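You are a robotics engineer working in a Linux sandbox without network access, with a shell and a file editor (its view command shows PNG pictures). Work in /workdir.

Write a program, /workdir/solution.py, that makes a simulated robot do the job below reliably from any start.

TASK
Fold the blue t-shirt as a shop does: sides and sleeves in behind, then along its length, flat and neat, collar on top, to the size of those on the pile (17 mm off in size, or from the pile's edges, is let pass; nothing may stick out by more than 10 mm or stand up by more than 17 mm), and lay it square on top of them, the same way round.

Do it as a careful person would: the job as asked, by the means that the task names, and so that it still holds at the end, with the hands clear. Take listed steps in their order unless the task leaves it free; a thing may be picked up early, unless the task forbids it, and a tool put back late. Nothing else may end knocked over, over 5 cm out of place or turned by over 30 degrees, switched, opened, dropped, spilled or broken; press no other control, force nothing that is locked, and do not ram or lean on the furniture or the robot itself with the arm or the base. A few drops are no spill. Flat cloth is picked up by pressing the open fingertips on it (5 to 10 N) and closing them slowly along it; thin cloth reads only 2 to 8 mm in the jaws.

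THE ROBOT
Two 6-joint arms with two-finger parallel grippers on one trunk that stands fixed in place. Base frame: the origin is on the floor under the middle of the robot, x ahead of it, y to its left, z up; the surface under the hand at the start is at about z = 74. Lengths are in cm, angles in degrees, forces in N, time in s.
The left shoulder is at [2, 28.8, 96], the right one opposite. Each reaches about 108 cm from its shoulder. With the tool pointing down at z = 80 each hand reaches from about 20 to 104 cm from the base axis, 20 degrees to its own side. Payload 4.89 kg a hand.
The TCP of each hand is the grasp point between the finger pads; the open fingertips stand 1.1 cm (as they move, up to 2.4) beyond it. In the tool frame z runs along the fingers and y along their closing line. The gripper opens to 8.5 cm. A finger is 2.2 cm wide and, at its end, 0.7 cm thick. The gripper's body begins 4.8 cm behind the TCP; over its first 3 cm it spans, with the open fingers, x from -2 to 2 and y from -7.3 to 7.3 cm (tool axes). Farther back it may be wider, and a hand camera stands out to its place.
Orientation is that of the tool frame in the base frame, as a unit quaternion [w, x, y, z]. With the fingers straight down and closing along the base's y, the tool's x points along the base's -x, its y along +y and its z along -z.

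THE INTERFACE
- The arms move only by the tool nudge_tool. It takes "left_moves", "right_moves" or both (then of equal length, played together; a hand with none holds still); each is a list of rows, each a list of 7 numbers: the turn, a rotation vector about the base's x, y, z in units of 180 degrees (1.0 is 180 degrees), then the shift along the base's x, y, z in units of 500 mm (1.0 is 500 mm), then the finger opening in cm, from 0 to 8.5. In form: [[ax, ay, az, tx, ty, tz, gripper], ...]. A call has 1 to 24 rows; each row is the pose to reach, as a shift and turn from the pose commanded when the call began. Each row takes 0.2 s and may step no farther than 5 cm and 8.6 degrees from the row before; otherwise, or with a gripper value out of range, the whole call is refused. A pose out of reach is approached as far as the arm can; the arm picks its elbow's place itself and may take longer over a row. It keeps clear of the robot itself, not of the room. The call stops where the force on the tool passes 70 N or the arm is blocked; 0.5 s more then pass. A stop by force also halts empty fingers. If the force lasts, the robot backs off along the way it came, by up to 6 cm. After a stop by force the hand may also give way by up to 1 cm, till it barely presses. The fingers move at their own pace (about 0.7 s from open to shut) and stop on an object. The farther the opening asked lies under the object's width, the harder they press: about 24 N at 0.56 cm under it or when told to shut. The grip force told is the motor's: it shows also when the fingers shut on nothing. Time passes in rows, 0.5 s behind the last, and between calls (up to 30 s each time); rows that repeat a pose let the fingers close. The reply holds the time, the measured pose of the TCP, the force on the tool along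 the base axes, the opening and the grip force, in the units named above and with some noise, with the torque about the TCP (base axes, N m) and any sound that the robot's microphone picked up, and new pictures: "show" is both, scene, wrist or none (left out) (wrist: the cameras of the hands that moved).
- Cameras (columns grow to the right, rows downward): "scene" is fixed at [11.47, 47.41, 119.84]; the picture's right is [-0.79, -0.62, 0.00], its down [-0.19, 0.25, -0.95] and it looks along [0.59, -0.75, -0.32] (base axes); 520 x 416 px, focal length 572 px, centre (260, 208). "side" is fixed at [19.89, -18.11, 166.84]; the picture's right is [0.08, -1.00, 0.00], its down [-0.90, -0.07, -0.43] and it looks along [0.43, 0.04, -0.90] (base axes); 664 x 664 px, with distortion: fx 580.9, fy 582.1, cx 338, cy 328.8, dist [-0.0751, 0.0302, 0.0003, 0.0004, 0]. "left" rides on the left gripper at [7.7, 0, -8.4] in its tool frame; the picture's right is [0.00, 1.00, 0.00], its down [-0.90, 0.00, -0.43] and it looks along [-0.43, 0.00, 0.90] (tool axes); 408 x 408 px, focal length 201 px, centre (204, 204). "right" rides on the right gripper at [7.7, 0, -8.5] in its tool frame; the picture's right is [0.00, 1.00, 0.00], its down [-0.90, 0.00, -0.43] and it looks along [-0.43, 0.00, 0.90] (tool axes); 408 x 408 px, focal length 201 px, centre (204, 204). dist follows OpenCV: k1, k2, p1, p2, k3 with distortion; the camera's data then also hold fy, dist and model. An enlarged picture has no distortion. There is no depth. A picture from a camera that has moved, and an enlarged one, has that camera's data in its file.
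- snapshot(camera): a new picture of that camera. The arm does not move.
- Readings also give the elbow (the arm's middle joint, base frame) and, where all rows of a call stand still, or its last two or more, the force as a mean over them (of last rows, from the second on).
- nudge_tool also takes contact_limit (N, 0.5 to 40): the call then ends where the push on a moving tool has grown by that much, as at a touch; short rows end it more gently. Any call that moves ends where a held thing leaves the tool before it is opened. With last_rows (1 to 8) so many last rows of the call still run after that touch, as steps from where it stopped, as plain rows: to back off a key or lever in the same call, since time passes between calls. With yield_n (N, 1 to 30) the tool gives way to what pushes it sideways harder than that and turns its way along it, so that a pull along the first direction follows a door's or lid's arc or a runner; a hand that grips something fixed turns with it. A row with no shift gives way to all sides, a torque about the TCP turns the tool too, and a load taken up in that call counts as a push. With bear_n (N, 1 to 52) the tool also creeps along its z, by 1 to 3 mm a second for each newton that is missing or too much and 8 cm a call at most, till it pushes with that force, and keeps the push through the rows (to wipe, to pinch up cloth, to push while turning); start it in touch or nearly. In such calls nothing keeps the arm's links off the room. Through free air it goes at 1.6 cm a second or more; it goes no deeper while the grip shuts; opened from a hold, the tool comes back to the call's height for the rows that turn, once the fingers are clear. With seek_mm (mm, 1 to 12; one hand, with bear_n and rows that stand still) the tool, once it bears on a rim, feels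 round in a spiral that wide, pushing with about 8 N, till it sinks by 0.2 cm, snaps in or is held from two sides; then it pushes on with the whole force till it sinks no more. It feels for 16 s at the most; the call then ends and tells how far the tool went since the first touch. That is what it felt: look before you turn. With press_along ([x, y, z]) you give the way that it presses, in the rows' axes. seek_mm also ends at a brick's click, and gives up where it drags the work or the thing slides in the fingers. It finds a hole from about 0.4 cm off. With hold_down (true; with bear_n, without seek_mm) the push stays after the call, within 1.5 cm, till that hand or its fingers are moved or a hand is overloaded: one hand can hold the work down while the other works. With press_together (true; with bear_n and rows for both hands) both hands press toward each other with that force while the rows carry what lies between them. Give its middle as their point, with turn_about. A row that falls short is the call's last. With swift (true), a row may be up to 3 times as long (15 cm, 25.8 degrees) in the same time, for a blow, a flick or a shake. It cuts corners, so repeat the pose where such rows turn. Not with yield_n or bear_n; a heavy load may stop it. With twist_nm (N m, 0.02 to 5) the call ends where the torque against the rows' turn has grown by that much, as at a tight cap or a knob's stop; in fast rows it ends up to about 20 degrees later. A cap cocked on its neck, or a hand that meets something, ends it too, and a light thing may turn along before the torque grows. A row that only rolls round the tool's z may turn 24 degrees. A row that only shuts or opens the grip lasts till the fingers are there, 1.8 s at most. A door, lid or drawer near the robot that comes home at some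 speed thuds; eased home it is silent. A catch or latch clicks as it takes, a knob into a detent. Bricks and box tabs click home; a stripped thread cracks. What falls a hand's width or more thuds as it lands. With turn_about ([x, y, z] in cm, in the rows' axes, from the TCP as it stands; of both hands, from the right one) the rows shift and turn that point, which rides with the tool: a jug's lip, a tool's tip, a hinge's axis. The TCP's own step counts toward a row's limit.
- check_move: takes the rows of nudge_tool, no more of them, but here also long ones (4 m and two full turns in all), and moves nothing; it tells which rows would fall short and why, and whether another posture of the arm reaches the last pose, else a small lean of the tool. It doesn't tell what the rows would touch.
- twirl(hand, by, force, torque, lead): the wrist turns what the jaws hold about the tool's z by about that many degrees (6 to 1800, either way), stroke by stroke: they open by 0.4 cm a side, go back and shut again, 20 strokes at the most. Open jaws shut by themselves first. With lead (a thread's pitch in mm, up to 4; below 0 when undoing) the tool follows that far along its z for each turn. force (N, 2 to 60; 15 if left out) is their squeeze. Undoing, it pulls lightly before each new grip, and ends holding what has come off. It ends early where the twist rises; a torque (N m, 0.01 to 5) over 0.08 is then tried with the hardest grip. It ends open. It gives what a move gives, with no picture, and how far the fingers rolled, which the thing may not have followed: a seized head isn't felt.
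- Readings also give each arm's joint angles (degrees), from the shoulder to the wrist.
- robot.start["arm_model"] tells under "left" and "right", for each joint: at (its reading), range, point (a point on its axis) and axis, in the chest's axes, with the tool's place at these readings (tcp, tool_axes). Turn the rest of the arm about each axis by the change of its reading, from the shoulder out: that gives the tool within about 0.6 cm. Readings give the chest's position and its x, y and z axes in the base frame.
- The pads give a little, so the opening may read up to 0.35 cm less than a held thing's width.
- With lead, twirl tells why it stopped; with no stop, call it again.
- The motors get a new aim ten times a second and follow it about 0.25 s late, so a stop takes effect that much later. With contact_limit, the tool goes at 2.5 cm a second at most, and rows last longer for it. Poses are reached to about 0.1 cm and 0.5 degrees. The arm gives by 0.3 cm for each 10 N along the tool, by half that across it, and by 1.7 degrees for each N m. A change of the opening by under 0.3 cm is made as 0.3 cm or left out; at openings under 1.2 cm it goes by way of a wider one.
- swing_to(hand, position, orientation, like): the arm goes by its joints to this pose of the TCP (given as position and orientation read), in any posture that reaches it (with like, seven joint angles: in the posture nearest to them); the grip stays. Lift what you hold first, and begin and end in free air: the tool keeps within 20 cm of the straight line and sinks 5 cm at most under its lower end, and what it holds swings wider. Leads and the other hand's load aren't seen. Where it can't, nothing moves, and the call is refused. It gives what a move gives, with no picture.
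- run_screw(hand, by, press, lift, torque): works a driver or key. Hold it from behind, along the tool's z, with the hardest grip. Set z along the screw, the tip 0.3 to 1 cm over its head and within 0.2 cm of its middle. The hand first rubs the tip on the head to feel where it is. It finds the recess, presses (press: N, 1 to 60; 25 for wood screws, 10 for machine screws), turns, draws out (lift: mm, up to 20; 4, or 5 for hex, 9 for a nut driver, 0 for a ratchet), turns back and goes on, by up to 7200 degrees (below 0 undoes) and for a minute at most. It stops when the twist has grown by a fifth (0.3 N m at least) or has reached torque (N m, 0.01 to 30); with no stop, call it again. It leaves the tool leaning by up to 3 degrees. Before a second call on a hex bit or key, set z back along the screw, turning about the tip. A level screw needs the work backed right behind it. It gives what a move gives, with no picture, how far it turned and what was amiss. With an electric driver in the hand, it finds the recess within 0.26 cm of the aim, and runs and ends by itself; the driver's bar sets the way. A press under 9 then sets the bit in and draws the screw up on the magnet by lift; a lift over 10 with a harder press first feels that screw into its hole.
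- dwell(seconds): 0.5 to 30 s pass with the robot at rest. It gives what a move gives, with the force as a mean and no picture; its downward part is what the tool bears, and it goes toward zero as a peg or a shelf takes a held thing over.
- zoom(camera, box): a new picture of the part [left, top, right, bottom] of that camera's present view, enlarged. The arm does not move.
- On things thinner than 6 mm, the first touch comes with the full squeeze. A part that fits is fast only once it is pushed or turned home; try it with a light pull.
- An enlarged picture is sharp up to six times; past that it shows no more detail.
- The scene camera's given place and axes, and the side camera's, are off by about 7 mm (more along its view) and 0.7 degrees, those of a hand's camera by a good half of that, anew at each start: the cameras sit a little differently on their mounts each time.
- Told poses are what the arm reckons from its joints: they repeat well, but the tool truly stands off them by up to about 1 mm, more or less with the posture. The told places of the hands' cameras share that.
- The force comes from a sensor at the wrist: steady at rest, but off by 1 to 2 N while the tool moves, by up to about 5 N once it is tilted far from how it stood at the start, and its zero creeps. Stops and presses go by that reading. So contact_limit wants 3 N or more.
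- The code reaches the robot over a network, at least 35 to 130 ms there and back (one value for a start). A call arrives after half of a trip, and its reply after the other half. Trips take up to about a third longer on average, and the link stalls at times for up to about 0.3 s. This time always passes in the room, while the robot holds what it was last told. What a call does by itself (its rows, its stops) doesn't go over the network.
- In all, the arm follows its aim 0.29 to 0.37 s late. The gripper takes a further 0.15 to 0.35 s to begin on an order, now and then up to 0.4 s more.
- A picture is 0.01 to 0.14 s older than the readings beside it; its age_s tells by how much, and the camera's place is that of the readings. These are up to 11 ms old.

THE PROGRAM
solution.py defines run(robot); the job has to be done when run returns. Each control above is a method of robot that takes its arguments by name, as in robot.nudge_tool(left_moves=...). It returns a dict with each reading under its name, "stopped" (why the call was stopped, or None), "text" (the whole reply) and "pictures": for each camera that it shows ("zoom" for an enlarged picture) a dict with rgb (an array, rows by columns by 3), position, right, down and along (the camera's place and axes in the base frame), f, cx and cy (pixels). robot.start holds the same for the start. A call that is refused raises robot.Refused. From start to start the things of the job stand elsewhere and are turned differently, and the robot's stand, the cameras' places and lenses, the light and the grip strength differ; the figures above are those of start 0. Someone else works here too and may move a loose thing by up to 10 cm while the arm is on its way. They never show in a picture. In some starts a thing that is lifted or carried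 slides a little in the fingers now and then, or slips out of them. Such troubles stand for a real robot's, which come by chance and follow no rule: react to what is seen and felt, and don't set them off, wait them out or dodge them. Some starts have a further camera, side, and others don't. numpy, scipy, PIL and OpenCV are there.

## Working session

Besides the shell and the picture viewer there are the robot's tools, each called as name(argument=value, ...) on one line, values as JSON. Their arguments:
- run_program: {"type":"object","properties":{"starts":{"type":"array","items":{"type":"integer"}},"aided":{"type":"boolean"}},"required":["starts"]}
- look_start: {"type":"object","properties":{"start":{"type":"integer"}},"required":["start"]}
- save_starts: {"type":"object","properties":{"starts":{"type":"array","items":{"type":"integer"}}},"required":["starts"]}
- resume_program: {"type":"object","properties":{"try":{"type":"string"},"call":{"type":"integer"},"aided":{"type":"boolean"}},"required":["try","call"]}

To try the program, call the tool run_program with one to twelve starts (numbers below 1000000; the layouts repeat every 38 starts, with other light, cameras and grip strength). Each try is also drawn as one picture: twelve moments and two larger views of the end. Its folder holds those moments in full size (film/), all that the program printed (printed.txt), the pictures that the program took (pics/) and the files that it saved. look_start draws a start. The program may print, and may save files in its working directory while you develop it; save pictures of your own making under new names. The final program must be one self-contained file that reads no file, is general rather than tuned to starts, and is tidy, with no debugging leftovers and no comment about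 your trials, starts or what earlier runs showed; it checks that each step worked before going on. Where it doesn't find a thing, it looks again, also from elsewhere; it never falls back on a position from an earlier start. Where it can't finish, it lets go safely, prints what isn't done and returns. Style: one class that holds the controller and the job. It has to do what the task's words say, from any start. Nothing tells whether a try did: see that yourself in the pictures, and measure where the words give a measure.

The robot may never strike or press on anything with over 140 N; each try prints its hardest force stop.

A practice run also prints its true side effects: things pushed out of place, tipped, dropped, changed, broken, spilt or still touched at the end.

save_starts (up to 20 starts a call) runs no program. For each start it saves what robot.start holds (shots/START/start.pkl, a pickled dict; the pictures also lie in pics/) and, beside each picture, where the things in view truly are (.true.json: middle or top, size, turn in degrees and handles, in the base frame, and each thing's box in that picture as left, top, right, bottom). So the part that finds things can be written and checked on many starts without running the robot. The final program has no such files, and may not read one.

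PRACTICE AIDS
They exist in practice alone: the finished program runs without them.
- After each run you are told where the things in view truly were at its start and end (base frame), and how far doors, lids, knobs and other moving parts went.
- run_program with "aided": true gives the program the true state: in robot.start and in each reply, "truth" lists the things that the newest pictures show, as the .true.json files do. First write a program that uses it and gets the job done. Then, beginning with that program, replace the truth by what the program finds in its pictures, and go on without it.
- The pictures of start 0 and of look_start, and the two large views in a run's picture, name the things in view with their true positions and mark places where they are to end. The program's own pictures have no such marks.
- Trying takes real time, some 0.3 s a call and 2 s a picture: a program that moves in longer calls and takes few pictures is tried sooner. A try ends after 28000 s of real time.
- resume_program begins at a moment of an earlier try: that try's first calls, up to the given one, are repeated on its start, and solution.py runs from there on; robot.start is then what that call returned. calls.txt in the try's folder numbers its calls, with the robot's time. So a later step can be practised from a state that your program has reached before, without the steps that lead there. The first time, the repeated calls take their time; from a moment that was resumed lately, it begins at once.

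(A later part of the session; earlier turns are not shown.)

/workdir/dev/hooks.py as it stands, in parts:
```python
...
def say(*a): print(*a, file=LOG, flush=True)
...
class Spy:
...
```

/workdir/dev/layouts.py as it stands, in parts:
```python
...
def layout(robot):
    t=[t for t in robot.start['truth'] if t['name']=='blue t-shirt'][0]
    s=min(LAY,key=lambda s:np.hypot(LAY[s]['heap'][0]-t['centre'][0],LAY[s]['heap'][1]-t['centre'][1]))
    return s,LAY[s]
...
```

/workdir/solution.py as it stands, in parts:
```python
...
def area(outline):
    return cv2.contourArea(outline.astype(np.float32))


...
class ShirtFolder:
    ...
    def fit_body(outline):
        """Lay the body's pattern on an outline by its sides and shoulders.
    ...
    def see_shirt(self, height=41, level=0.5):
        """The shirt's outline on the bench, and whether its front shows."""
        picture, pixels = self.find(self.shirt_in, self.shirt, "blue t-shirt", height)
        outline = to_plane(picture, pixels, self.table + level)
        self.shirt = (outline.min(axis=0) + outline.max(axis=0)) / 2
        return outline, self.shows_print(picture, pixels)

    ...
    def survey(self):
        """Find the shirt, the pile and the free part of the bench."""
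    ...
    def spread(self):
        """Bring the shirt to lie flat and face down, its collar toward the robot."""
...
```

```bash
cd /workdir; cat src/30_eyes.py src/40_spread.py; cat dev/hooks.py dev/x2.py; head -c 1500 dev/layouts.py
```

```text
    # ------------------------------------------------------------------ eyes

    @staticmethod
    def colours(picture):
        return cv2.GaussianBlur(picture["rgb"].astype(np.float32), (0, 0), 0.8) + 2

    @staticmethod
    def blobs(mask):
        """Outlines, in pixels, of the sizeable patches of a mask."""
        mask = cv2.morphologyEx(mask.astype(np.uint8), cv2.MORPH_OPEN, np.ones((2, 2), np.uint8), anchor=(0, 0))
        outlines, _ = cv2.findContours(mask, cv2.RETR_EXTERNAL, cv2.CHAIN_APPROX_NONE)
        return [o[:, 0].astype(float) + 1 for o in outlines if cv2.contourArea(o) > 400]

    @staticmethod
    def in_full_view(pixels):
        """Is this outline clear of the picture's border and of the open fingers?"""
        across, down = np.abs(pixels[:, 0] - 204), pixels[:, 1]
        return across.max() < 200 and down.min() > 3 and down.max() < 320 and not np.any((across > 62) & (down > 224))

    def shirt_in(self, picture):
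        """The pixel outline of the largest patch of blue cloth, or None."""
        red, green, blue = np.moveaxis(self.colours(picture), -1, 0)
        found = self.blobs((blue > 1.2 * red + 3) & (blue > 1.15 * green))
        found = [o for o in found if 200 < area(to_plane(picture, o, self.table)) < 2500]
        return max(found, key=area, default=None)

    def shows_print(self, picture, pixels):
        """Does the print on the shirt's front show inside this outline?"""
        inside = cv2.fillPoly(np.zeros(picture["rgb"].shape[:2], np.uint8), [pixels.astype(np.int32)], 1)
        inside = cv2.erode(inside, np.ones((7, 7), np.uint8)) > 0
        red, green, blue = self.colours(picture)[inside].T
        return np.count_nonzero((red > 0.85 * blue) & (red > 2 * np.median(red)) & (blue > 0.8 * red)) > 12

    def top_view(self, picture, xs, ys):
        """Hue of the bench on a grid: log(blue / red) and log(green / red), NaN where unseen."""
        grid = np.stack(np.meshgrid(xs, ys, [self.table], indexing="ij"), -1)[:, :, 0]
        at = to_pixels(picture, grid).astype(np.float32)
        seen = cv2.remap(self.colours(picture), at[..., 0], at[..., 1], cv2.INTER_LINEAR, borderValue=(1, 1, 1))
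        hue = np.log(seen[..., :0:-1] / seen[..., :1])
        across, down = np.abs(at[..., 0] - 204), at[..., 1]
        hue[(across > 202) | (down < 1) | (down > 320) | ((across > 62) & (down > 222))] = np.nan
        return hue

    @staticmethod
    def end_of_wood(places, hue):
        """The first of these places at which the mean hue is no longer that of the wood before it."""
        seen = np.count_nonzero(np.isfinite(hue), axis=1) > 5
        level = np.nanmedian(hue[seen], axis=1)
        ended = np.flatnonzero(level > np.median(level[:8]) + 0.16)
        return places[seen][ended[0]] if len(ended) else None

    def bench_in(self, picture, heap):
        """The bench's front edge, its back wall and the nearest thing left of the heap."""
        middle = centroid(heap)
        xs, ys = middle[0] + np.arange(-55, 55, 0.5), middle[1] + np.arange(-12, 55, 0.5)
        hue = self.top_view(picture, xs, ys)
        hue[hue[..., 0] > 0.3] = np.nan
        strip = hue[:, ys < middle[1] + 12, 0]
        nearer, farther = xs < heap[:, 0].min(), xs > heap[:, 0].max()
        front = self.end_of_wood(xs[nearer][::-1], strip[nearer][::-1])
        back = self.end_of_wood(xs[farther], strip[farther])
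        if front is None or back is None:
            return None
        beside = ys > heap[:, 1].max() + 2
        hue = hue[(xs > front + 2) & (xs < back - 6)][:, beside]
        foreign = (np.abs(hue - np.nanmedian(hue, axis=(0, 1))) > 0.3).any(axis=-1)
        taken = (np.count_nonzero(foreign, axis=0) > 3) | np.isnan(hue[..., 0]).all(axis=0)
        return front, back, ys[beside][np.argmax(taken) if taken.any() else -1]

    def pile_in(self, picture):
        """The pixel outline of the pile's top shirt, which is of a much deeper yellow than the wood."""
        red, green, blue = np.moveaxis(self.colours(picture), -1, 0)
        warmth = cv2.medianBlur(np.log(red / blue), 3)
        warm = (warmth > 0.3) & (red > 45) & (green > 0.6 * red)
        if not warm.any():
            return None
        wood = np.percentile(warmth[warm], 40)
        found = []
        for excess in (0.3, 0.36, 0.24, 0.42):
            for pixels in self.blobs(warm & (warmth > wood + excess)):
                outline = to_plane(picture, pixels, self.table + 4)
                size = cv2.minAreaRect(outline.astype(np.float32))[1]
                if 12 < min(size) and max(size) < 32:
                    found.append((area(outline) / np.prod(size), pixels))
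        fill, pixels = max(found, key=lambda f: f[0], default=(0, None))
        return pixels if fill > 0.8 else None

    @staticmethod
    def rectangle(outline):
        """Middle, bearing of the collar, length and width of a folded shirt with this outline."""
        points = along_line(np.r_[outline, outline[:1]], 0.2)
        middle = centroid(outline)

        def extent(degrees):
            local = (points - middle) @ axes(degrees).T
            return np.percentile(local, [4, 96], axis=0)

        way = min(np.arange(0, 90, 0.5), key=lambda degrees: np.prod(np.diff(extent(degrees), axis=0)))
        way += 90 * np.argmax(np.diff(extent(way), axis=0))
        local = (points - middle) @ axes(way).T
        low, high = local.min(axis=0), local.max(axis=0)
        half = (high - low) / 2
        middle = middle + (low + half) @ axes(way)
        across = np.linspace(-0.9, 0.9, 19) * half[1]
        gaps = [-sum(depth_inside(outline, middle + (end * half[0], v) @ axes(way)) for v in across) for end in (1, -1)]
        return middle, wrap(way + 180 * np.argmax(gaps)), *(2 * half)

    @staticmethod
    def fit_body(outline):
        """Lay the body's pattern on an outline by its sides and shoulders.

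        Gives the middle of the pattern's hem, the bearing of its collar and the
        share of the pattern that lies on the outline.
        """
        half = np.r_[along_line([(7, BODY[1, 1]), (22, BODY[1, 1])], 1), along_line([(39, 12), *BODY[4:]], 0.8)]
        pattern = np.r_[half, half * (1, -1)]
        points = along_line(np.r_[outline, outline[:1]], 0.2)
        tree = cKDTree(points)
        fits = []
        for way in range(0, 360, 20):
            origin = centroid(outline) - 22 * heading(way)
            for slack in np.linspace(5, 1, 25):
                gaps, nearest = tree.query(origin + pattern @ axes(way))
                weights = 1 / (1 + (gaps / slack) ** 2) ** 2
                mean = [np.average(p, axis=0, weights=weights) for p in (pattern, points[nearest])]
                spread = (weights * (pattern - mean[0]).T) @ (points[nearest] - mean[1])
                way = math.degrees(math.atan2(spread[0, 1] - spread[1, 0], np.trace(spread)))
                origin = mean[1] - mean[0] @ axes(way)
            fits.append((origin, way, np.mean(1 / (1 + (gaps / 1.5) ** 4))))
        return max(fits, key=lambda fit: fit[2])

    def park(self, hand, beside):
        """A waypoint out of the way of the other hand and of its view."""
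        return dict(xy=(min(beside[0], 52), beside[1] + 29 * OUTWARD[hand]), z=self.table + 32, yaw=0, lean=0, opening=OPEN)

    def look(self, target, height=41, hand=None):
        """A picture from above this place, by the hand that is nearer to it."""
        hand = hand or min(HANDS, key=lambda h: np.linalg.norm(target - self.shoulder[h][:2]))
        other = HANDS[hand == "left"]
        above = dict(xy=target + (7.7 - 0.14 * (height + 11), 0), z=self.table + height, yaw=0, lean=0, opening=OPEN)
        paths = {hand: [above], other: [self.park(other, target)]}
        for h in HANDS:
            paths[h].insert(0, dict(z=max(self.state[h][2], self.table + 16)))
        if not self.move(paths):
            self.move({other: paths[other]})
            self.move({hand: paths[hand]})
        return self.robot.snapshot(camera=hand)["pictures"][hand]

    def find(self, detect, guess, name, height=41, hand=None):
        """Look for a thing until it is in full view; gives the picture and its outline in pixels."""
        for aside in ((0, 0), (0, -25), (0, 22), (-15, -10), (12, -10)):
            target = guess + aside
            for rise in (0, 3, 8):
                picture = self.look(np.clip(target, *self.lookouts), height + rise, hand)
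                pixels = detect(picture)
                if pixels is None:
                    break
                if self.in_full_view(pixels):
                    return picture, pixels
                outline = to_plane(picture, pixels, self.table)
                target = (outline.min(axis=0) + outline.max(axis=0)) / 2
        raise RuntimeError(f"the {name} was not found")

    def see_shirt(self, height=41, level=0.5):
        """The shirt's outline on the bench, and whether its front shows."""
        picture, pixels = self.find(self.shirt_in, self.shirt, "blue t-shirt", height)
        outline = to_plane(picture, pixels, self.table + level)
        self.shirt = (outline.min(axis=0) + outline.max(axis=0)) / 2
        return outline, self.shows_print(picture, pixels)

    # ---------------------------------------------------------------- survey

    def survey(self):
        """Find the shirt, the pile and the free part of the bench."""
        for hand in HANDS:
            pixels = self.shirt_in(self.robot.start["pictures"][hand])
            if pixels is not None:
                self.shirt = centroid(to_plane(self.robot.start["pictures"][hand], pixels, self.table))
                break
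        self.move({h: [dict(z=self.table + 34)] for h in HANDS})
        heap, _ = self.see_shirt()
        for aside in ((-14, 5), (-20, 8), (-9, 0)):
            bench = self.bench_in(self.look(self.shirt + aside, 43), heap)
            if bench:
                self.front, self.back, self.left_end = bench
                break
        else:
            raise RuntimeError("the bench's edges were not found")
        self.lookouts[:, 0] = self.front + 12, self.back - 20
        self.see_pile(np.array([self.front + 27, self.left_end - 66]))

    def see_pile(self, guess):
        """Measure the pile: its height from how much larger it looks from nearer by."""
        far, far_pixels = self.find(self.pile_in, guess, "pile", 38, "right")
        middle = centroid(to_plane(far, far_pixels, self.table + 4))
        xs, ys = middle[0] + np.arange(-20, 10, 0.5), middle[1] - np.arange(0, 50, 0.5)
        hue = self.top_view(far, xs, ys)[..., 0].T
        hue[:, (xs < self.front + 1) | (xs > self.back - 1)] = np.nan
        hue[hue < np.nanpercentile(hue[:20], 80) - 0.3] = np.nan
        self.right_wall = self.end_of_wood(ys, hue) or middle[1] - 18
        self.lookouts[0, 1] = self.right_wall + 21
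        near, near_pixels = self.find(self.pile_in, middle, "pile", 22, "right")
        levels = self.table + np.arange(1, 10, 0.1)
        top = min(levels, key=lambda z: abs(area(to_plane(far, far_pixels, z)) - area(to_plane(near, near_pixels, z))))
        self.pile_outline = to_plane(near, near_pixels, top)
        self.pile = self.rectangle(self.pile_outline)
        self.pile_top = top

    def free_strip(self):
        """The stretch of bench, in y, between the pile and the things on the left."""
        return self.pile_outline[:, 1].max() + 1, self.left_end

    # ------------------------------------------------------------- spreading

    @staticmethod
    def pair(middle, line, span):
        """Places for the two hands; the line runs from the right hand to the left."""
        return {h: middle + OUTWARD[h] * span / 2 * heading(line) for h in HANDS}

    def lay_track(self, line, way, span, length):
        """Where the hands' middle begins and ends a lay of this length along this bearing."""
        right, left = self.free_strip()
        if way == 180:
            y = np.clip(0, *sorted((right + 24, left - 24))) if left - right > 48 else (left + right) / 2
            return np.array([self.back - 12, y]), np.array([max(self.front + 7, self.back - 16 - length), y])
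        ends = np.clip(np.clip(0, right + 24, left - 26) + np.array([-21, 21]), right + 5, left - 7)
        return [np.array([self.front + 9 + span / 2, y]) for y in (ends if way == 90 else ends[::-1])]

    def strain(self, line, way, span, length):
        """How far the hands would have to lean for such a lay."""
        leans = [self.lean_to_reach(h, np.r_[place, self.table + z], (0, 0))
                 for middle, z in zip(self.lay_track(line, way, span, length), (length + 3, 1))
                 for h, place in self.pair(middle, line, span).items()]
        return max(180 if lean is None else np.linalg.norm(lean) for lean in leans)

    def relay(self, grips, length, turn=None, stretch=0):
        """Hang the shirt from two places and lay it out again; gives the bearing of the lay, or None.

        With a turn, the hanging shirt is turned by that much and laid toward the robot.
        Without one it is laid sideways, from where it can be taken up either way round.
        """
        first = bearing(grips[0] - grips[1])
        span = np.linalg.norm(grips[0] - grips[1])
        if abs(wrap(first + (turn or 0) - 90)) > 90:
            grips, first = grips[::-1], first + 180
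        first = 90 + wrap(first - 90)
        line, way = 90, 180
        if turn is None:
            line, way = min(((a, b) for a in (0, 180) for b in (90, -90)),
                            key=lambda c: max(25, self.strain(*c, span + stretch, length)) + abs(c[0] - first) / 20)
        places = dict(zip(HANDS, grips))
        yaws = {h: self.yaw_for(h, places[h], first + 90, line - first) for h in HANDS}
        if not self.pinch(places, yaws):
            self.let_go()
            return None
        middle = (grips[0] + grips[1]) / 2

        def waypoint(at, height, now=line, **more):
            return {h: dict(xy=place, z=self.table + height, yaw=yaws[h] + now - first, **more)
                    for h, place in self.pair(at, now, span).items()}

        def follow(waypoints, **options):
            arrived = self.move({h: [w[h] for w in waypoints] for h in HANDS}, **options)
            return arrived and all(self.holds(h) for h in HANDS)

        begin, end = self.lay_track(line, way, span + stretch, length)
        above = (middle + self.shirt) / 2
        held = follow([waypoint(middle, 6, first), waypoint(above, 24, first)])
        if held and stretch:
            span += stretch
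            follow([waypoint(above, 24, first)], step=0.45, contact_limit=3)
            span = np.linalg.norm((self.state["left"] - self.state["right"])[:2]) - 1.2
            held = all(self.holds(h) for h in HANDS)
        travel, ahead = np.linalg.norm(end - begin), heading(way)
        carry = [waypoint(above, length, first)]
        carry += [waypoint(above + share * (begin - above), length + 3, first + share * (line - first),
                           lean=-20 * share * ahead * (way == 180)) for share in (0.25, 0.5, 0.75, 1, 1, 1)]
        lay = [waypoint(begin + ahead, length - 1), waypoint(begin + (travel - 9) * ahead, 6.5),
               waypoint(end, 1.3, lean=-self.end_lean * ahead * (way == 180))]
        held = held and follow(carry) and follow(lay, step=4)
        self.shirt = (begin + end) / 2
        if not held:
            self.put_down()
            return None
        self.let_go(onward=ahead)
        return way

    def put_down(self):
        """Lower whatever is still held onto the middle of the free bench, and let go."""
        holding = [h for h in HANDS if self.holds(h)]
        if holding:
            self.shirt = np.array([self.front + 25, np.mean(self.free_strip())])
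            shift = self.shirt - np.mean([self.state[h][:2] for h in holding], axis=0)
            paths = {h: [dict(by=shift + (8, 0)), dict(by=(-16, 0), z=self.table + 5, lean=0)] for h in holding}
            paths.update({h: [self.park(h, self.shirt)] for h in HANDS if h not in holding})
            self.move(paths)
        self.let_go()

    @staticmethod
    def inset(outline, point, depth):
        """The place this deep inside the outline, beside its nearest point."""
        edge = outline[np.argmin(np.linalg.norm(outline - point, axis=1))]
        tried = [edge + depth * heading(degrees) for degrees in range(0, 360, 10)]
        return max(tried, key=lambda place: depth_inside(outline, place))

    def spread(self):
        """Bring the shirt to lie flat and face down, its collar toward the robot."""
        laid = None
        for attempt in range(self.passes):
            outline, face_up = self.see_shirt()
            origin, way, match = self.fit_body(outline)
            self.note("fit", origin, way, match, face_up, area(outline))
            stretch = 6
            if match > 0.7 and area(outline) > 1000:
                grips = [self.inset(outline, origin + (self.shoulder_grip[0], side * self.shoulder_grip[1]) @ axes(way), 1.5) for side in (1, -1)]
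                length, stretch, turn = self.shoulder_grip[0] - 1, 0, wrap(-way + 180 * (not face_up))
            elif laid is not None:
                corners = [outline[np.argmax(outline @ heading(laid + side))] for side in (135, -135)]
                edge = unit(corners[0] - corners[1])
                inward = unit(heading(laid) - edge * (heading(laid) @ edge))
                grips = [corner - side * 1.6 * edge + 1.2 * inward for corner, side in zip(corners, (1, -1))]
                length, turn = 42, wrap(-bearing(inward) + 180 * (not face_up))
            else:
                hull = cv2.convexHull(outline.astype(np.float32))[:, 0]
                gaps = np.linalg.norm(hull[:, None] - hull, axis=-1)
                grips = [self.inset(outline, hull[i], 2.2) for i in np.unravel_index(gaps.argmax(), gaps.shape)]
                length, turn = 38, 180
            self.note("grips", grips, turn)
            laid = self.relay(grips, length, turn if abs(turn) < 112 else None, stretch)



import time
LOG = open("log.txt", "w")
def say(*a): print(*a, file=LOG, flush=True)
def true_shirt(rep):
    L = [t for t in rep.get("truth") or [] if t["name"] == "blue t-shirt"]
    return L[0] if L else None
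class Spy:
    def __init__(s, robot):
        s.r = robot; s.start = robot.start; s.Refused = robot.Refused; s.n = 0
    def __getattr__(s, name):
        import sys
        def call(**kw):
            rep = getattr(s.r, name)(**kw); s.n += 1
            f = sys._getframe(1); names = []
            while f and f.f_code.co_name != "run":
                if f.f_code.co_name not in ("send", "move"): names.append(f.f_code.co_name)
                f = f.f_back
            line = f"[{s.n}] {name[:4]} {'<'.join(names[:2])} t={rep.get('time', 0):.0f}"
            for h in HANDS:
                if h + "_moves" in kw and name == "nudge_tool":
                    line += f" |{h[0]} {np.round(rep[h + '_position'], 1).tolist()} F{np.linalg.norm(rep[h + '_contact_force']):.0f} w{rep[h + '_grip_width']} g{rep[h + '_grasp_force']:.0f}"
            say(line)
            x = [l for l in rep["text"].split("\n") if l and not l.startswith(("left_", "right_", "chest", "time", "left joints", "right joints"))]
            if x and name == "nudge_tool": say("    !", x)
            t = true_shirt(rep)
            if t and name != "nudge_tool": say("    T", t["own_corners"], t["neck"], t["top_z"], t["lies_open"])
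            return rep
        return call
class Dev(ShirtFolder):
    passes=3; end_lean=40; shoulder_grip=(38.8,12.3)
    def note(self,*a): say('  >',*[np.round(x,2).tolist() if not isinstance(x,str) else x for x in a])
def run(robot):
    f=Dev(Spy(robot)); s,L=layout(robot); k=[0,9,13,21,30,32,2,23,16].index(s)
    f.shoulder_grip=[(38.8,12.3),(40.2,10),(37.2,14.3)][k%3]; f.end_lean=[40,40,15][k//3]
    f.survey(); f.note('bench',f.front,f.back,f.left_end,f.right_wall,L['off'],'pile',*f.pile,f.pile_top,L['pile'],L['yaw']+90)
    f.spread()
    o,up=f.see_shirt(); f.note('fit',*f.fit_body(o),up,area(o))
LAY={0: {'heap': [57.9, -10.0], 'off': [0.0, 0.0], 'pile': [52.7, -51.0], 'yaw': -62.0}, 1: {'heap': [58.3, 5.5], 'off': [-10.0, 15.0], 'pile': [45.3, -35.0], 'yaw': -62.0}, 2: {'heap': [49.7, -1.8], 'off': [-15.0, 10.0], 'pile': [54.2, -45.6], 'yaw': -88.0}, 3: {'heap': [51.6, -2.3], 'off': [-10.0, 15.0], 'pile': [60.1, -28.1], 'yaw': -75.0}, 4: {'heap': [62.0, -0.9], 'off': [0.0, 10.0], 'pile': [68.4, -33.5], 'yaw': -67.0}, 5: {'heap': [65.4, 5.4], 'off': [0.0, 15.0], 'pile': [56.5, -28.9], 'yaw': -57.0}, 6: {'heap': [48.7, -19.6], 'off': [-15.0, -5.0], 'pile': [39.2, -47.7], 'yaw': -94.0}, 7: {'heap': [60.7, 3.8], 'off': [-5.0, 15.0], 'pile': [59.3, -25.7], 'yaw': -93.0}, 8: {'heap': [53.1, 9.3], 'off': [-10.0, 15.0], 'pile': [44.8, -30.7], 'yaw': -116.0}, 9: {'heap': [78.4, -12.8], 'off': [15.0, 5.0], 'pile': [74.0, -38.9], 'yaw': -73.0}, 10: {'heap': [72.5, -12.2], 'off': [5.0, 5.0], 'pile': [68.7, -34.6], 'yaw': -77.0}, 11: {'heap': [54.3, -4.7], 'off': [-10.0, 5.0], 'pile': [48.8, -45.7], 'yaw': -75.0}, 12: {'heap': [55.1, 1.4], 'off': [-10.0, 10.0], 'pile': [52.2, -37.1], 'yaw': -56.0}, 13: {'heap': [57.0, 1.3], 'off': [0.0, 10.0], 'pile': [67.6, -42.6], 'yaw':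 -59.0}, 14: {'heap': [59.8, -10.4], 'off': [0.0, 0.0], 'pile': [51.8, -51.2], 'yaw': -111.0}, 15: {'heap': [46.3, -2.1], 'off': [-15.0, 15.0], 'pile': [37.2, -33.1], 'yaw': -69.0}, 16: {'heap': [39.0, -0.3], 'off': [-15.0, 10.0], 'pile': [53.5, -40.9], 'yaw': -118.0}, 17: {'heap': [54.4, 1.3], 'off': [-10.0, 10
```

```bash
cd /workdir; sed -i 's/if match > 0.7 and area(outline) > 1000:/if match > 0.88 and area(outline) > 1000:/' src/40_spread.py; cat src/*.py dev/hooks.py dev/layouts.py dev/x2.py > solution.py; python -c "import solution"; tail -c 600 dev/layouts.py
```

```text
15.0], 'pile': [62.0, -27.6], 'yaw': -75.0}, 35: {'heap': [65.0, -8.0], 'off': [0.0, 10.0], 'pile': [56.3, -36.0], 'yaw': -74.0}, 36: {'heap': [61.4, -6.9], 'off': [0.0, 10.0], 'pile': [52.8, -42.7], 'yaw': -68.0}, 37: {'heap': [76.6, 6.8], 'off': [15.0, 15.0], 'pile': [69.5, -39.7], 'yaw': -74.0}}
def layout(robot):
    t=[t for t in robot.start['truth'] if t['name']=='blue t-shirt'][0]
    s=min(LAY,key=lambda s:np.hypot(LAY[s]['heap'][0]-t['centre'][0],LAY[s]['heap'][1]-t['centre'][1]))
    return s,LAY[s]
def shirt(rep):
    return [t for t in rep['truth'] if t['name']=='blue t-shirt'][0]
```

run_program(starts=[0,9,13,21,30,32,2,23,16], aided=true)

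```text
start 0: the program crashed; ended at 17 s after 11 calls; force stops 0; side effects: none; picture: runs/018_start0/film.png
truly, at the start (base frame, cm): blue t-shirt middle [57.9, -10.0, 76.6], its own corners (two of the hem, then the upper outer ends) [[59.6, -10.8, 74.1], [56.6, -4.8, 74.1], [54.7, -1.1, 74.5], [64.0, -17.8, 74.1]], the middle of its top edge [58.6, 1.5, 74.1], 24% lying open; folded yellow t-shirt middle [52.7, -51.0, 77.1], turned -62.0 degrees; folded grey t-shirt middle [53.4, -50.6, 75.0], turned -64.0 degrees; worn drive wheel middle [45.5, 25.0, 74.8], turned -90.0 degrees; scrap tray middle [62.5, 29.0, 75.1], turned -94.0 degrees; new drive wheel middle [49.5, 32.0, 74.8], turned -90.0 degrees
truly, at the end (base frame, cm): blue t-shirt middle [57.9, -10.0, 76.6], its own corners (two of the hem, then the upper outer ends) [[59.6, -10.8, 74.1], [56.6, -4.8, 74.1], [54.7, -1.1, 74.5], [64.0, -17.8, 74.1]], the middle of its top edge [58.6, 1.5, 74.1], 24% lying open; worn drive wheel middle [45.5, 25.0, 74.8], turned -90.0 degrees; new drive wheel middle [49.5, 32.0, 74.8], turned -90.0 degrees; scrap tray middle [62.5, 29.0, 75.1], turned -94.0 degrees
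Traceback (most recent call last):
numpy._core._exceptions._UFuncOutputCastingError: Cannot cast ufunc 'multiply' output from dtype('float64') to dtype('bool') with casting rule 'same_kind'

During handling of the above exception, another exception occurred:

Traceback (most recent call last):
  File "solution.py", line 607, in run
    f.spread()
    ~~~~~~~~^^
  File "solution.py", line 544, in spread
    self.note("fit", origin, way, match, face_up, area(outline))
    ~~~~~~~~~^^^^^^^^^^^^^^^^^^^^^^^^^^^^^^^^^^^^^^^^^^^^^^^^^^^
  File "solution.py", line 602, in note
    def note(self,*a): say('  >',*[np.round(x,2).tolist() if not isinstance(x,str) else x for x in a])
                                   ~~~~~~~~^^^^^
numpy._core._exceptions._UFuncOutputCastingError: Cannot cast ufunc 'multiply' output from dtype('float64') to dtype('bool') with casting rule 'same_kind'

start 9: the program crashed; ended at 14 s after 11 calls; force stops 0; side effects: none; picture: runs/018_start9/film.png
truly, at the start (base frame, cm): blue t-shirt middle [78.4, -12.8, 76.6], its own corners (two of the hem, then the upper outer ends) [[80.0, -13.8, 74.1], [77.8, -7.5, 74.1], [76.3, -3.5, 74.5], [83.5, -21.3, 74.1]], the middle of its top edge [80.5, -1.5, 74.1], 24% lying open; folded yellow t-shirt middle [74.0, -38.9, 77.1], turned -73.0 degrees; folded grey t-shirt middle [74.9, -37.8, 75.0], turned -75.0 degrees; worn drive wheel middle [60.5, 30.0, 74.8], turned -90.0 degrees; new drive wheel middle [64.5, 37.0, 74.8], turned -90.0 degrees; scrap tray middle [77.5, 34.0, 75.1], turned -94.0 degrees
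truly, at the end (base frame, cm): blue t-shirt middle [78.4, -12.8, 76.6], its own corners (two of the hem, then the upper outer ends) [[80.0, -13.8, 74.1], [77.8, -7.5, 74.1], [76.3, -3.5, 74.5], [83.5, -21.3, 74.1]], the middle of its top edge [80.5, -1.5, 74.1], 24% lying open; worn drive wheel middle [60.5, 30.0, 74.8], turned -90.0 degrees; new drive wheel middle [64.5, 37.0, 74.8], turned -90.0 degrees
Traceback (most recent call last):
numpy._core._exceptions._UFuncOutputCastingError: Cannot cast ufunc 'multiply' output from dtype('float64') to dtype('bool') with casting rule 'same_kind'

During handling of the above exception, another exception occurred:

Traceback (most recent call last):
  File "solution.py", line 607, in run
    f.spread()
    ~~~~~~~~^^
  File "solution.py", line 544, in spread
    self.note("fit", origin, way, match, face_up, area(outline))
    ~~~~~~~~~^^^^^^^^^^^^^^^^^^^^^^^^^^^^^^^^^^^^^^^^^^^^^^^^^^^
  File "solution.py", line 602, in note
    def note(self,*a): say('  >',*[np.round(x,2).tolist() if not isinstance(x,str) else x for x in a])
                                   ~~~~~~~~^^^^^
numpy._core._exceptions._UFuncOutputCastingError: Cannot cast ufunc 'multiply' output from dtype('float64') to dtype('bool') with casting rule 'same_kind'

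start 13: the program crashed; ended at 15 s after 13 calls; force stops 0; side effects: none; picture: runs/018_start13/film.png
truly, at the start (base frame, cm): blue t-shirt middle [57.0, 1.3, 76.6], its own corners (two of the hem, then the upper outer ends) [[58.7, 0.6, 74.1], [55.5, 6.4, 74.1], [53.4, 10.1, 74.5], [63.4, -6.2, 74.1]], the middle of its top edge [57.3, 12.8, 74.1], 24% lying open; folded yellow t-shirt middle [67.6, -42.6, 77.1], turned -59.0 degrees; folded grey t-shirt middle [68.2, -42.1, 75.0], turned -62.0 degrees; worn drive wheel middle [45.5, 35.0, 74.8], turned -90.0 degrees; scrap tray middle [62.5, 39.0, 75.1], turned -94.0 degrees; new drive wheel middle [49.5, 42.0, 74.8], turned -90.0 degrees
truly, at the end (base frame, cm): blue t-shirt middle [57.0, 1.3, 76.6], its own corners (two of the hem, then the upper outer ends) [[58.7, 0.6, 74.1], [55.5, 6.4, 74.1], [53.4, 10.1, 74.5], [63.4, -6.2, 74.1]], the middle of its top edge [57.3, 12.8, 74.1], 24% lying open; folded yellow t-shirt middle [67.6, -42.6, 77.1], turned -59.0 degrees; folded grey t-shirt middle [68.2, -42.1, 75.0], turned -62.0 degrees
Traceback (most recent call last):
numpy._core._exceptions._UFuncOutputCastingError: Cannot cast ufunc 'multiply' output from dtype('float64') to dtype('bool') with casting rule 'same_kind'

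During handling of the above exception, another exception occurred:

Traceback (most recent call last):
  File "solution.py", line 607, in run
    f.spread()
    ~~~~~~~~^^
  File "solution.py", line 544, in spread
    self.note("fit", origin, way, match, face_up, area(outline))
    ~~~~~~~~~^^^^^^^^^^^^^^^^^^^^^^^^^^^^^^^^^^^^^^^^^^^^^^^^^^^
  File "solution.py", line 602, in note
    def note(self,*a): say('  >',*[np.round(x,2).tolist() if not isinstance(x,str) else x for x in a])
                                   ~~~~~~~~^^^^^
numpy._core._exceptions._UFuncOutputCastingError: Cannot cast ufunc 'multiply' output from dtype('float64') to dtype('bool') with casting rule 'same_kind'

start 21: the program crashed; ended at 14 s after 11 calls; force stops 0; side effects: none; picture: runs/018_start21/film.png
truly, at the start (base frame, cm): blue t-shirt middle [65.0, -35.5, 76.6], its own corners (two of the hem, then the upper outer ends) [[66.9, -35.5, 74.1], [61.6, -31.4, 74.1], [58.2, -28.8, 74.5], [73.8, -39.9, 74.1]], the middle of its top edge [60.7, -24.8, 74.1], 24% lying open; worn drive wheel middle [50.5, 0.0, 74.8], turned -90.0 degrees; new drive wheel middle [54.5, 7.0, 74.8], turned -90.0 degrees; scrap tray middle [67.5, 4.0, 75.1], turned -94.0 degrees; folded yellow t-shirt middle [58.1, -71.7, 77.1], turned -114.0 degrees; folded grey t-shirt middle [59.0, -71.3, 75.0], turned -117.0 degrees; extruder leaflet middle [87.9, 20.0, 87.3], turned -90.0 degrees
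truly, at the end (base frame, cm): blue t-shirt middle [65.0, -35.5, 76.6], its own corners (two of the hem, then the upper outer ends) [[66.9, -35.5, 74.1], [61.6, -31.4, 74.1], [58.2, -28.8, 74.5], [73.8, -39.9, 74.1]], the middle of its top edge [60.7, -24.8, 74.1], 24% lying open; worn drive wheel middle [50.5, 0.0, 74.8], turned -90.0 degrees; new drive wheel middle [54.5, 7.0, 74.8], turned -90.0 degrees; scrap tray middle [67.5, 4.0, 75.1], turned -94.0 degrees
Traceback (most recent call last):
numpy._core._exceptions._UFuncOutputCastingError: Cannot cast ufunc 'multiply' output from dtype('float64') to dtype('bool') with casting rule 'same_kind'

During handling of the above exception, another exception occurred:

Traceback (most recent call last):
  File "solution.py", line 607, in run
    f.spread()
    ~~~~~~~~^^
  File "solution.py", line 544, in spread
    self.note("fit", origin, way, match, face_up, area(outline))
    ~~~~~~~~~^^^^^^^^^^^^^^^^^^^^^^^^^^^^^^^^^^^^^^^^^^^^^^^^^^^
  File "solution.py", line 602, in note
    def note(self,*a): say('  >',*[np.round(x,2).tolist() if not isinstance(x,str) else x for x in a])
                                   ~~~~~~~~^^^^^
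numpy._core._exceptions._UFuncOutputCastingError: Cannot cast ufunc 'multiply' output from dtype('float64') to dtype('bool') with casting rule 'same_kind'

start 30: the program crashed; ended at 15 s after 11 calls; force stops 0; side effects: none; picture: runs/018_start30/film.png
truly, at the start (base frame, cm): blue t-shirt middle [57.7, -11.0, 76.6], its own corners (two of the hem, then the upper outer ends) [[59.5, -11.5, 74.1], [55.6, -6.1, 74.1], [53.0, -2.8, 74.5], [65.0, -17.6, 74.1]], the middle of its top edge [56.4, 0.4, 74.1], 24% lying open; folded yellow t-shirt middle [55.1, -45.8, 77.1], turned -121.0 degrees; folded grey t-shirt middle [55.9, -45.6, 75.0], turned -124.0 degrees; scrap tray middle [52.5, 34.0, 75.1], turned -94.0 degrees; worn drive wheel middle [35.5, 30.0, 74.8], turned -90.0 degrees; new drive wheel middle [39.5, 37.0, 74.8], turned -90.0 degrees
truly, at the end (base frame, cm): blue t-shirt middle [57.7, -11.0, 76.6], its own corners (two of the hem, then the upper outer ends) [[59.5, -11.5, 74.1], [55.6, -6.1, 74.1], [53.0, -2.8, 74.5], [65.0, -17.6, 74.1]], the middle of its top edge [56.4, 0.4, 74.1], 24% lying open; scrap tray middle [52.5, 34.0, 75.1], turned -94.0 degrees; worn drive wheel middle [35.5, 30.0, 74.8], turned -90.0 degrees; new drive wheel middle [39.5, 37.0, 74.8], turned -90.0 degrees
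Traceback (most recent call last):
numpy._core._exceptions._UFuncOutputCastingError: Cannot cast ufunc 'multiply' output from dtype('float64') to dtype('bool') with casting rule 'same_kind'

During handling of the above exception, another exception occurred:

Traceback (most recent call last):
  File "solution.py", line 607, in run
    f.spread()
    ~~~~~~~~^^
  File "solution.py", line 544, in spread
    self.note("fit", origin, way, match, face_up, area(outline))
    ~~~~~~~~~^^^^^^^^^^^^^^^^^^^^^^^^^^^^^^^^^^^^^^^^^^^^^^^^^^^
  File "solution.py", line 602, in note
    def note(self,*a): say('  >',*[np.round(x,2).tolist() if not isinstance(x,str) else x for x in a])
                                   ~~~~~~~~^^^^^
numpy._core._exceptions._UFuncOutputCastingError: Cannot cast ufunc 'multiply' output from dtype('float64') to dtype('bool') with casting rule 'same_kind'

start 32: the program crashed; ended at 17 s after 11 calls; force stops 0; side effects: none; picture: runs/018_start32/film.png
truly, at the start (base frame, cm): blue t-shirt middle [48.9, -23.3, 76.6], its own corners (two of the hem, then the upper outer ends) [[50.8, -23.7, 74.1], [46.6, -18.5, 74.1], [44.0, -15.2, 74.5], [56.5, -29.6, 74.1]], the middle of its top edge [47.3, -11.9, 74.1], 24% lying open; folded yellow t-shirt middle [46.4, -48.9, 77.1], turned -89.0 degrees; folded grey t-shirt middle [47.4, -48.5, 75.0], turned -92.0 degrees; scrap tray middle [47.5, 24.0, 75.1], turned -94.0 degrees; extruder leaflet middle [67.9, 40.0, 87.3], turned -90.0 degrees; worn drive wheel middle [30.5, 20.0, 74.8], turned -90.0 degrees; new drive wheel middle [34.5, 27.0, 74.8], turned -90.0 degrees
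truly, at the end (base frame, cm): blue t-shirt middle [48.9, -23.3, 76.6], its own corners (two of the hem, then the upper outer ends) [[50.8, -23.7, 74.1], [46.6, -18.5, 74.1], [44.0, -15.2, 74.5], [56.5, -29.6, 74.1]], the middle of its top edge [47.3, -11.9, 74.1], 24% lying open; scrap tray middle [47.5, 24.0, 75.1], turned -94.0 degrees; worn drive wheel middle [30.5, 20.0, 74.8], turned -90.0 degrees; new drive wheel middle [34.5, 27.0, 74.8], turned -90.0 degrees
Traceback (most recent call last):
numpy._core._exceptions._UFuncOutputCastingError: Cannot cast ufunc 'multiply' output from dtype('float64') to dtype('bool') with casting rule 'same_kind'

During handling of the above exception, another exception occurred:

Traceback (most recent call last):
  File "solution.py", line 607, in run
    f.spread()
    ~~~~~~~~^^
  File "solution.py", line 544, in spread
    self.note("fit", origin, way, match, face_up, area(outline))
    ~~~~~~~~~^^^^^^^^^^^^^^^^^^^^^^^^^^^^^^^^^^^^^^^^^^^^^^^^^^^
  File "solution.py", line 602, in note
    def note(self,*a): say('  >',*[np.round(x,2).tolist() if not isinstance(x,str) else x for x in a])
                                   ~~~~~~~~^^^^^
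numpy._core._exceptions._UFuncOutputCastingError: Cannot cast ufunc 'multiply' output from dtype('float64') to dtype('bool') with casting rule 'same_kind'

start 2: the program crashed; ended at 14 s after 11 calls; force stops 0; side effects: none; picture: runs/018_start2/film.png
truly, at the start (base frame, cm): blue t-shirt middle [49.7, -1.8, 76.6], its own corners (two of the hem, then the upper outer ends) [[51.6, -1.6, 74.1], [46.1, 2.2, 74.1], [42.6, 4.5, 74.5], [58.8, -5.6, 74.1]], the middle of its top edge [44.8, 8.7, 74.1], 24% lying open; folded yellow t-shirt middle [54.2, -45.6, 77.1], turned -88.0 degrees; folded grey t-shirt middle [55.2, -45.1, 75.0], turned -91.0 degrees; scrap tray middle [47.5, 39.0, 75.1], turned -94.0 degrees; worn drive wheel middle [30.5, 35.0, 74.8], turned -90.0 degrees; new drive wheel middle [34.5, 42.0, 74.8], turned -90.0 degrees
truly, at the end (base frame, cm): blue t-shirt middle [49.7, -1.8, 76.6], its own corners (two of the hem, then the upper outer ends) [[51.6, -1.6, 74.1], [46.1, 2.2, 74.1], [42.6, 4.5, 74.5], [58.8, -5.6, 74.1]], the middle of its top edge [44.8, 8.7, 74.1], 24% lying open; scrap tray middle [47.5, 39.0, 75.1], turned -94.0 degrees; new drive wheel middle [34.5, 42.0, 74.8], turned -90.0 degrees; worn drive wheel middle [30.5, 35.0, 74.8], turned -90.0 degrees; extruder leaflet middle [67.9, 55.0, 87.3], turned -90.0 degrees
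Traceback (most recent call last):
numpy._core._exceptions._UFuncOutputCastingError: Cannot cast ufunc 'multiply' output from dtype('float64') to dtype('bool') with casting rule 'same_kind'

During handling of the above exception, another exception occurred:

Traceback (most recent call last):
  File "solution.py", line 607, in run
    f.spread()
    ~~~~~~~~^^
  File "solution.py", line 544, in spread
    self.note("fit", origin, way, match, face_up, area(outline))
    ~~~~~~~~~^^^^^^^^^^^^^^^^^^^^^^^^^^^^^^^^^^^^^^^^^^^^^^^^^^^
  File "solution.py", line 602, in note
    def note(self,*a): say('  >',*[np.round(x,2).tolist() if not isinstance(x,str) else x for x in a])
                                   ~~~~~~~~^^^^^
numpy._core._exceptions._UFuncOutputCastingError: Cannot cast ufunc 'multiply' output from dtype('float64') to dtype('bool') with casting rule 'same_kind'

start 23: the program crashed; ended at 13 s after 11 calls; force stops 0; side effects: none; picture: runs/018_start23/film.png
truly, at the start (base frame, cm): blue t-shirt middle [75.7, -2.8, 76.6], its own corners (two of the hem, then the upper outer ends) [[77.4, -3.7, 74.1], [74.8, 2.5, 74.1], [73.1, 6.3, 74.5], [81.3, -10.9, 74.1]], the middle of its top edge [77.2, 8.6, 74.1], 24% lying open; worn drive wheel middle [60.5, 40.0, 74.8], turned -90.0 degrees; folded yellow t-shirt middle [78.0, -35.7, 77.1], turned -112.0 degrees; folded grey t-shirt middle [78.9, -35.3, 75.0], turned -115.0 degrees; new drive wheel middle [64.5, 47.0, 74.8], turned -90.0 degrees; scrap tray middle [77.5, 44.0, 75.1], turned -94.0 degrees
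truly, at the end (base frame, cm): blue t-shirt middle [75.7, -2.8, 76.6], its own corners (two of the hem, then the upper outer ends) [[77.4, -3.7, 74.1], [74.8, 2.5, 74.1], [73.1, 6.3, 74.5], [81.3, -10.9, 74.1]], the middle of its top edge [77.2, 8.6, 74.1], 24% lying open; worn drive wheel middle [60.5, 40.0, 74.8], turned -90.0 degrees; new drive wheel middle [64.5, 47.0, 74.8], turned -90.0 degrees
Traceback (most recent call last):
numpy._core._exceptions._UFuncOutputCastingError: Cannot cast ufunc 'multiply' output from dtype('float64') to dtype('bool') with casting rule 'same_kind'

During handling of the above exception, another exception occurred:

Traceback (most recent call last):
  File "solution.py", line 607, in run
    f.spread()
    ~~~~~~~~^^
  File "solution.py", line 544, in spread
    self.note("fit", origin, way, match, face_up, area(outline))
    ~~~~~~~~~^^^^^^^^^^^^^^^^^^^^^^^^^^^^^^^^^^^^^^^^^^^^^^^^^^^
  File "solution.py", line 602, in note
    def note(self,*a): say('  >',*[np.round(x,2).tolist() if not isinstance(x,str) else x for x in a])
                                   ~~~~~~~~^^^^^
numpy._core._exceptions._UFuncOutputCastingError: Cannot cast ufunc 'multiply' output from dtype('float64') to dtype('bool') with casting rule 'same_kind'

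start 16: the program crashed; ended at 17 s after 17 calls; force stops 0; side effects: none; picture: runs/018_start16/film.png
truly, at the start (base frame, cm): blue t-shirt middle [39.0, -0.3, 76.6], its own corners (two of the hem, then the upper outer ends) [[40.4, -1.6, 74.1], [39.6, 5.1, 74.1], [39.0, 9.2, 74.5], [42.1, -9.6, 74.1]], the middle of its top edge [43.6, 10.3, 74.1], 24% lying open; folded yellow t-shirt middle [53.5, -40.9, 77.1], turned -118.0 degrees; folded grey t-shirt middle [54.4, -40.5, 75.0], turned -121.0 degrees; scrap tray middle [47.5, 39.0, 75.1], turned -94.0 degrees; extruder leaflet middle [67.9, 55.0, 87.3], turned -90.0 degrees
truly, at the end (base frame, cm): blue t-shirt middle [39.0, -0.3, 76.6], its own corners (two of the hem, then the upper outer ends) [[40.4, -1.6, 74.1], [39.6, 5.1, 74.1], [39.0, 9.2, 74.5], [42.1, -9.6, 74.1]], the middle of its top edge [43.6, 10.3, 74.1], 24% lying open; folded yellow t-shirt middle [53.5, -40.9, 77.1], turned -118.0 degrees; folded grey t-shirt middle [54.4, -40.5, 75.0], turned -121.0 degrees
Traceback (most recent call last):
numpy._core._exceptions._UFuncOutputCastingError: Cannot cast ufunc 'multiply' output from dtype('float64') to dtype('bool') with casting rule 'same_kind'

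During handling of the above exception, another exception occurred:

Traceback (most recent call last):
  File "solution.py", line 607, in run
    f.spread()
    ~~~~~~~~^^
  File "solution.py", line 544, in spread
    self.note("fit", origin, way, match, face_up, area(outline))
    ~~~~~~~~~^^^^^^^^^^^^^^^^^^^^^^^^^^^^^^^^^^^^^^^^^^^^^^^^^^^
  File "solution.py", line 602, in note
    def note(self,*a): say('  >',*[np.round(x,2).tolist() if not isinstance(x,str) else x for x in a])
                                   ~~~~~~~~^^^^^
numpy._core._exceptions._UFuncOutputCastingError: Cannot cast ufunc 'multiply' output from dtype('float64') to dtype('bool') with casting rule 'same_kind'
```

```bash
cd /workdir; grep -h "> bench" runs/018_start*/log.txt | cut -c1-220; ls runs | grep 018 | tr '\n' ' '
cat >> dev/hooks.py <<'E'
def rnd(x):
    if isinstance(x,(str,bool,np.bool_)) or x is None: return x
    if isinstance(x,dict): return {k:rnd(v) for k,v in x.items()}
    try: return np.round(np.asarray(x,float),2).tolist()
    except Exception: return [rnd(v) for v in x]
def note(*a): say('  >',*[rnd(x) for x in a])
def guarded(fn):
    def run(robot):
        import traceback
        try: fn(robot)
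        except Exception as e:
            say(traceback.format_exc()); print('EXC',repr(e)[:150])
    return run
E
cat > dev/x2.py <<'E'
class Dev(ShirtFolder):
    passes=3; end_lean=40; shoulder_grip=(38.8,12.3)
    def note(self,*a): note(*a)
@guarded
def run(robot):
    f=Dev(Spy(robot)); s,L=layout(robot); k=[0,9,13,21,30,32,2,23,16].index(s)
    f.shoulder_grip=[(38.8,12.3),(40.2,10),(37.2,14.3)][k%3]; f.end_lean=[40,40,15][k//3]
    f.survey(); f.note('bench',f.front,f.back,f.left_end,f.right_wall,L['off'],'pile',*f.pile,f.pile_top,L['pile'],L['yaw']+90)
    f.spread()
    o,up=f.see_shirt(); f.note('fit',*f.fit_body(o),up,area(o))
E
cat > mk.sh <<'E'
#!/bin/bash
cd /workdir; cat src/*.py dev/hooks.py dev/layouts.py dev/$1.py > solution.py; python -c "import solution" && rm -f log.txt
E
chmod +x mk.sh; ./mk.sh x2
```

```text
  > bench 32.41 95.91 24.62 -75.5 [0.0, 0.0] pile [52.37, -51.36] 28.5 22.04 18.35 77.5 [52.7, -51.0] 28.0
  > bench 33.0 95.5 33.89 -64.85 [0.0, 10.0] pile [68.04, -44.04] 35.0 20.4 19.91 80.1 [67.6, -42.6] 31.0
  > bench 18.28 47.78 42.49 -64.81 [-15.0, 10.0] pile [55.24, -40.59] -29.5 22.04 19.37 75.0 [53.5, -40.9] -28.0
  > bench 17.45 78.95 34.37 -64.11 [-15.0, 10.0] pile [54.77, -45.39] 5.5 21.36 17.6 78.0 [54.2, -45.6] 2.0
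  > bench 38.19 100.19 -0.28 -98.48 [5.0, -25.0] pile [57.62, -71.14] -23.5 20.12 16.37 79.7 [58.1, -71.7] -24.0
  > bench 47.41 108.91 38.92 -60.21 [15.0, 15.0] pile [78.08, -35.46] -23.0 21.87 18.18 77.4 [78.0, -35.7] -22.0
  > bench 22.98 84.98 29.09 -69.96 [-10.0, 5.0] pile [54.69, -46.21] -29.0 20.79 17.52 78.7 [55.1, -45.8] -31.0
  > bench 18.62 81.62 19.38 -80.07 [-15.0, -5.0] pile [45.98, -48.92] -178.0 21.87 17.81 77.9 [46.4, -48.9] 1.0
  > bench 47.88 86.88 28.86 -70.05 [15.0, 5.0] pile [73.69, -39.47] 18.5 21.89 17.78 76.6 [74.0, -38.9] 17.0
018_start0 018_start13 018_start16 018_start2 018_start21 018_start23 018_start30 018_start32 018_start9 
```

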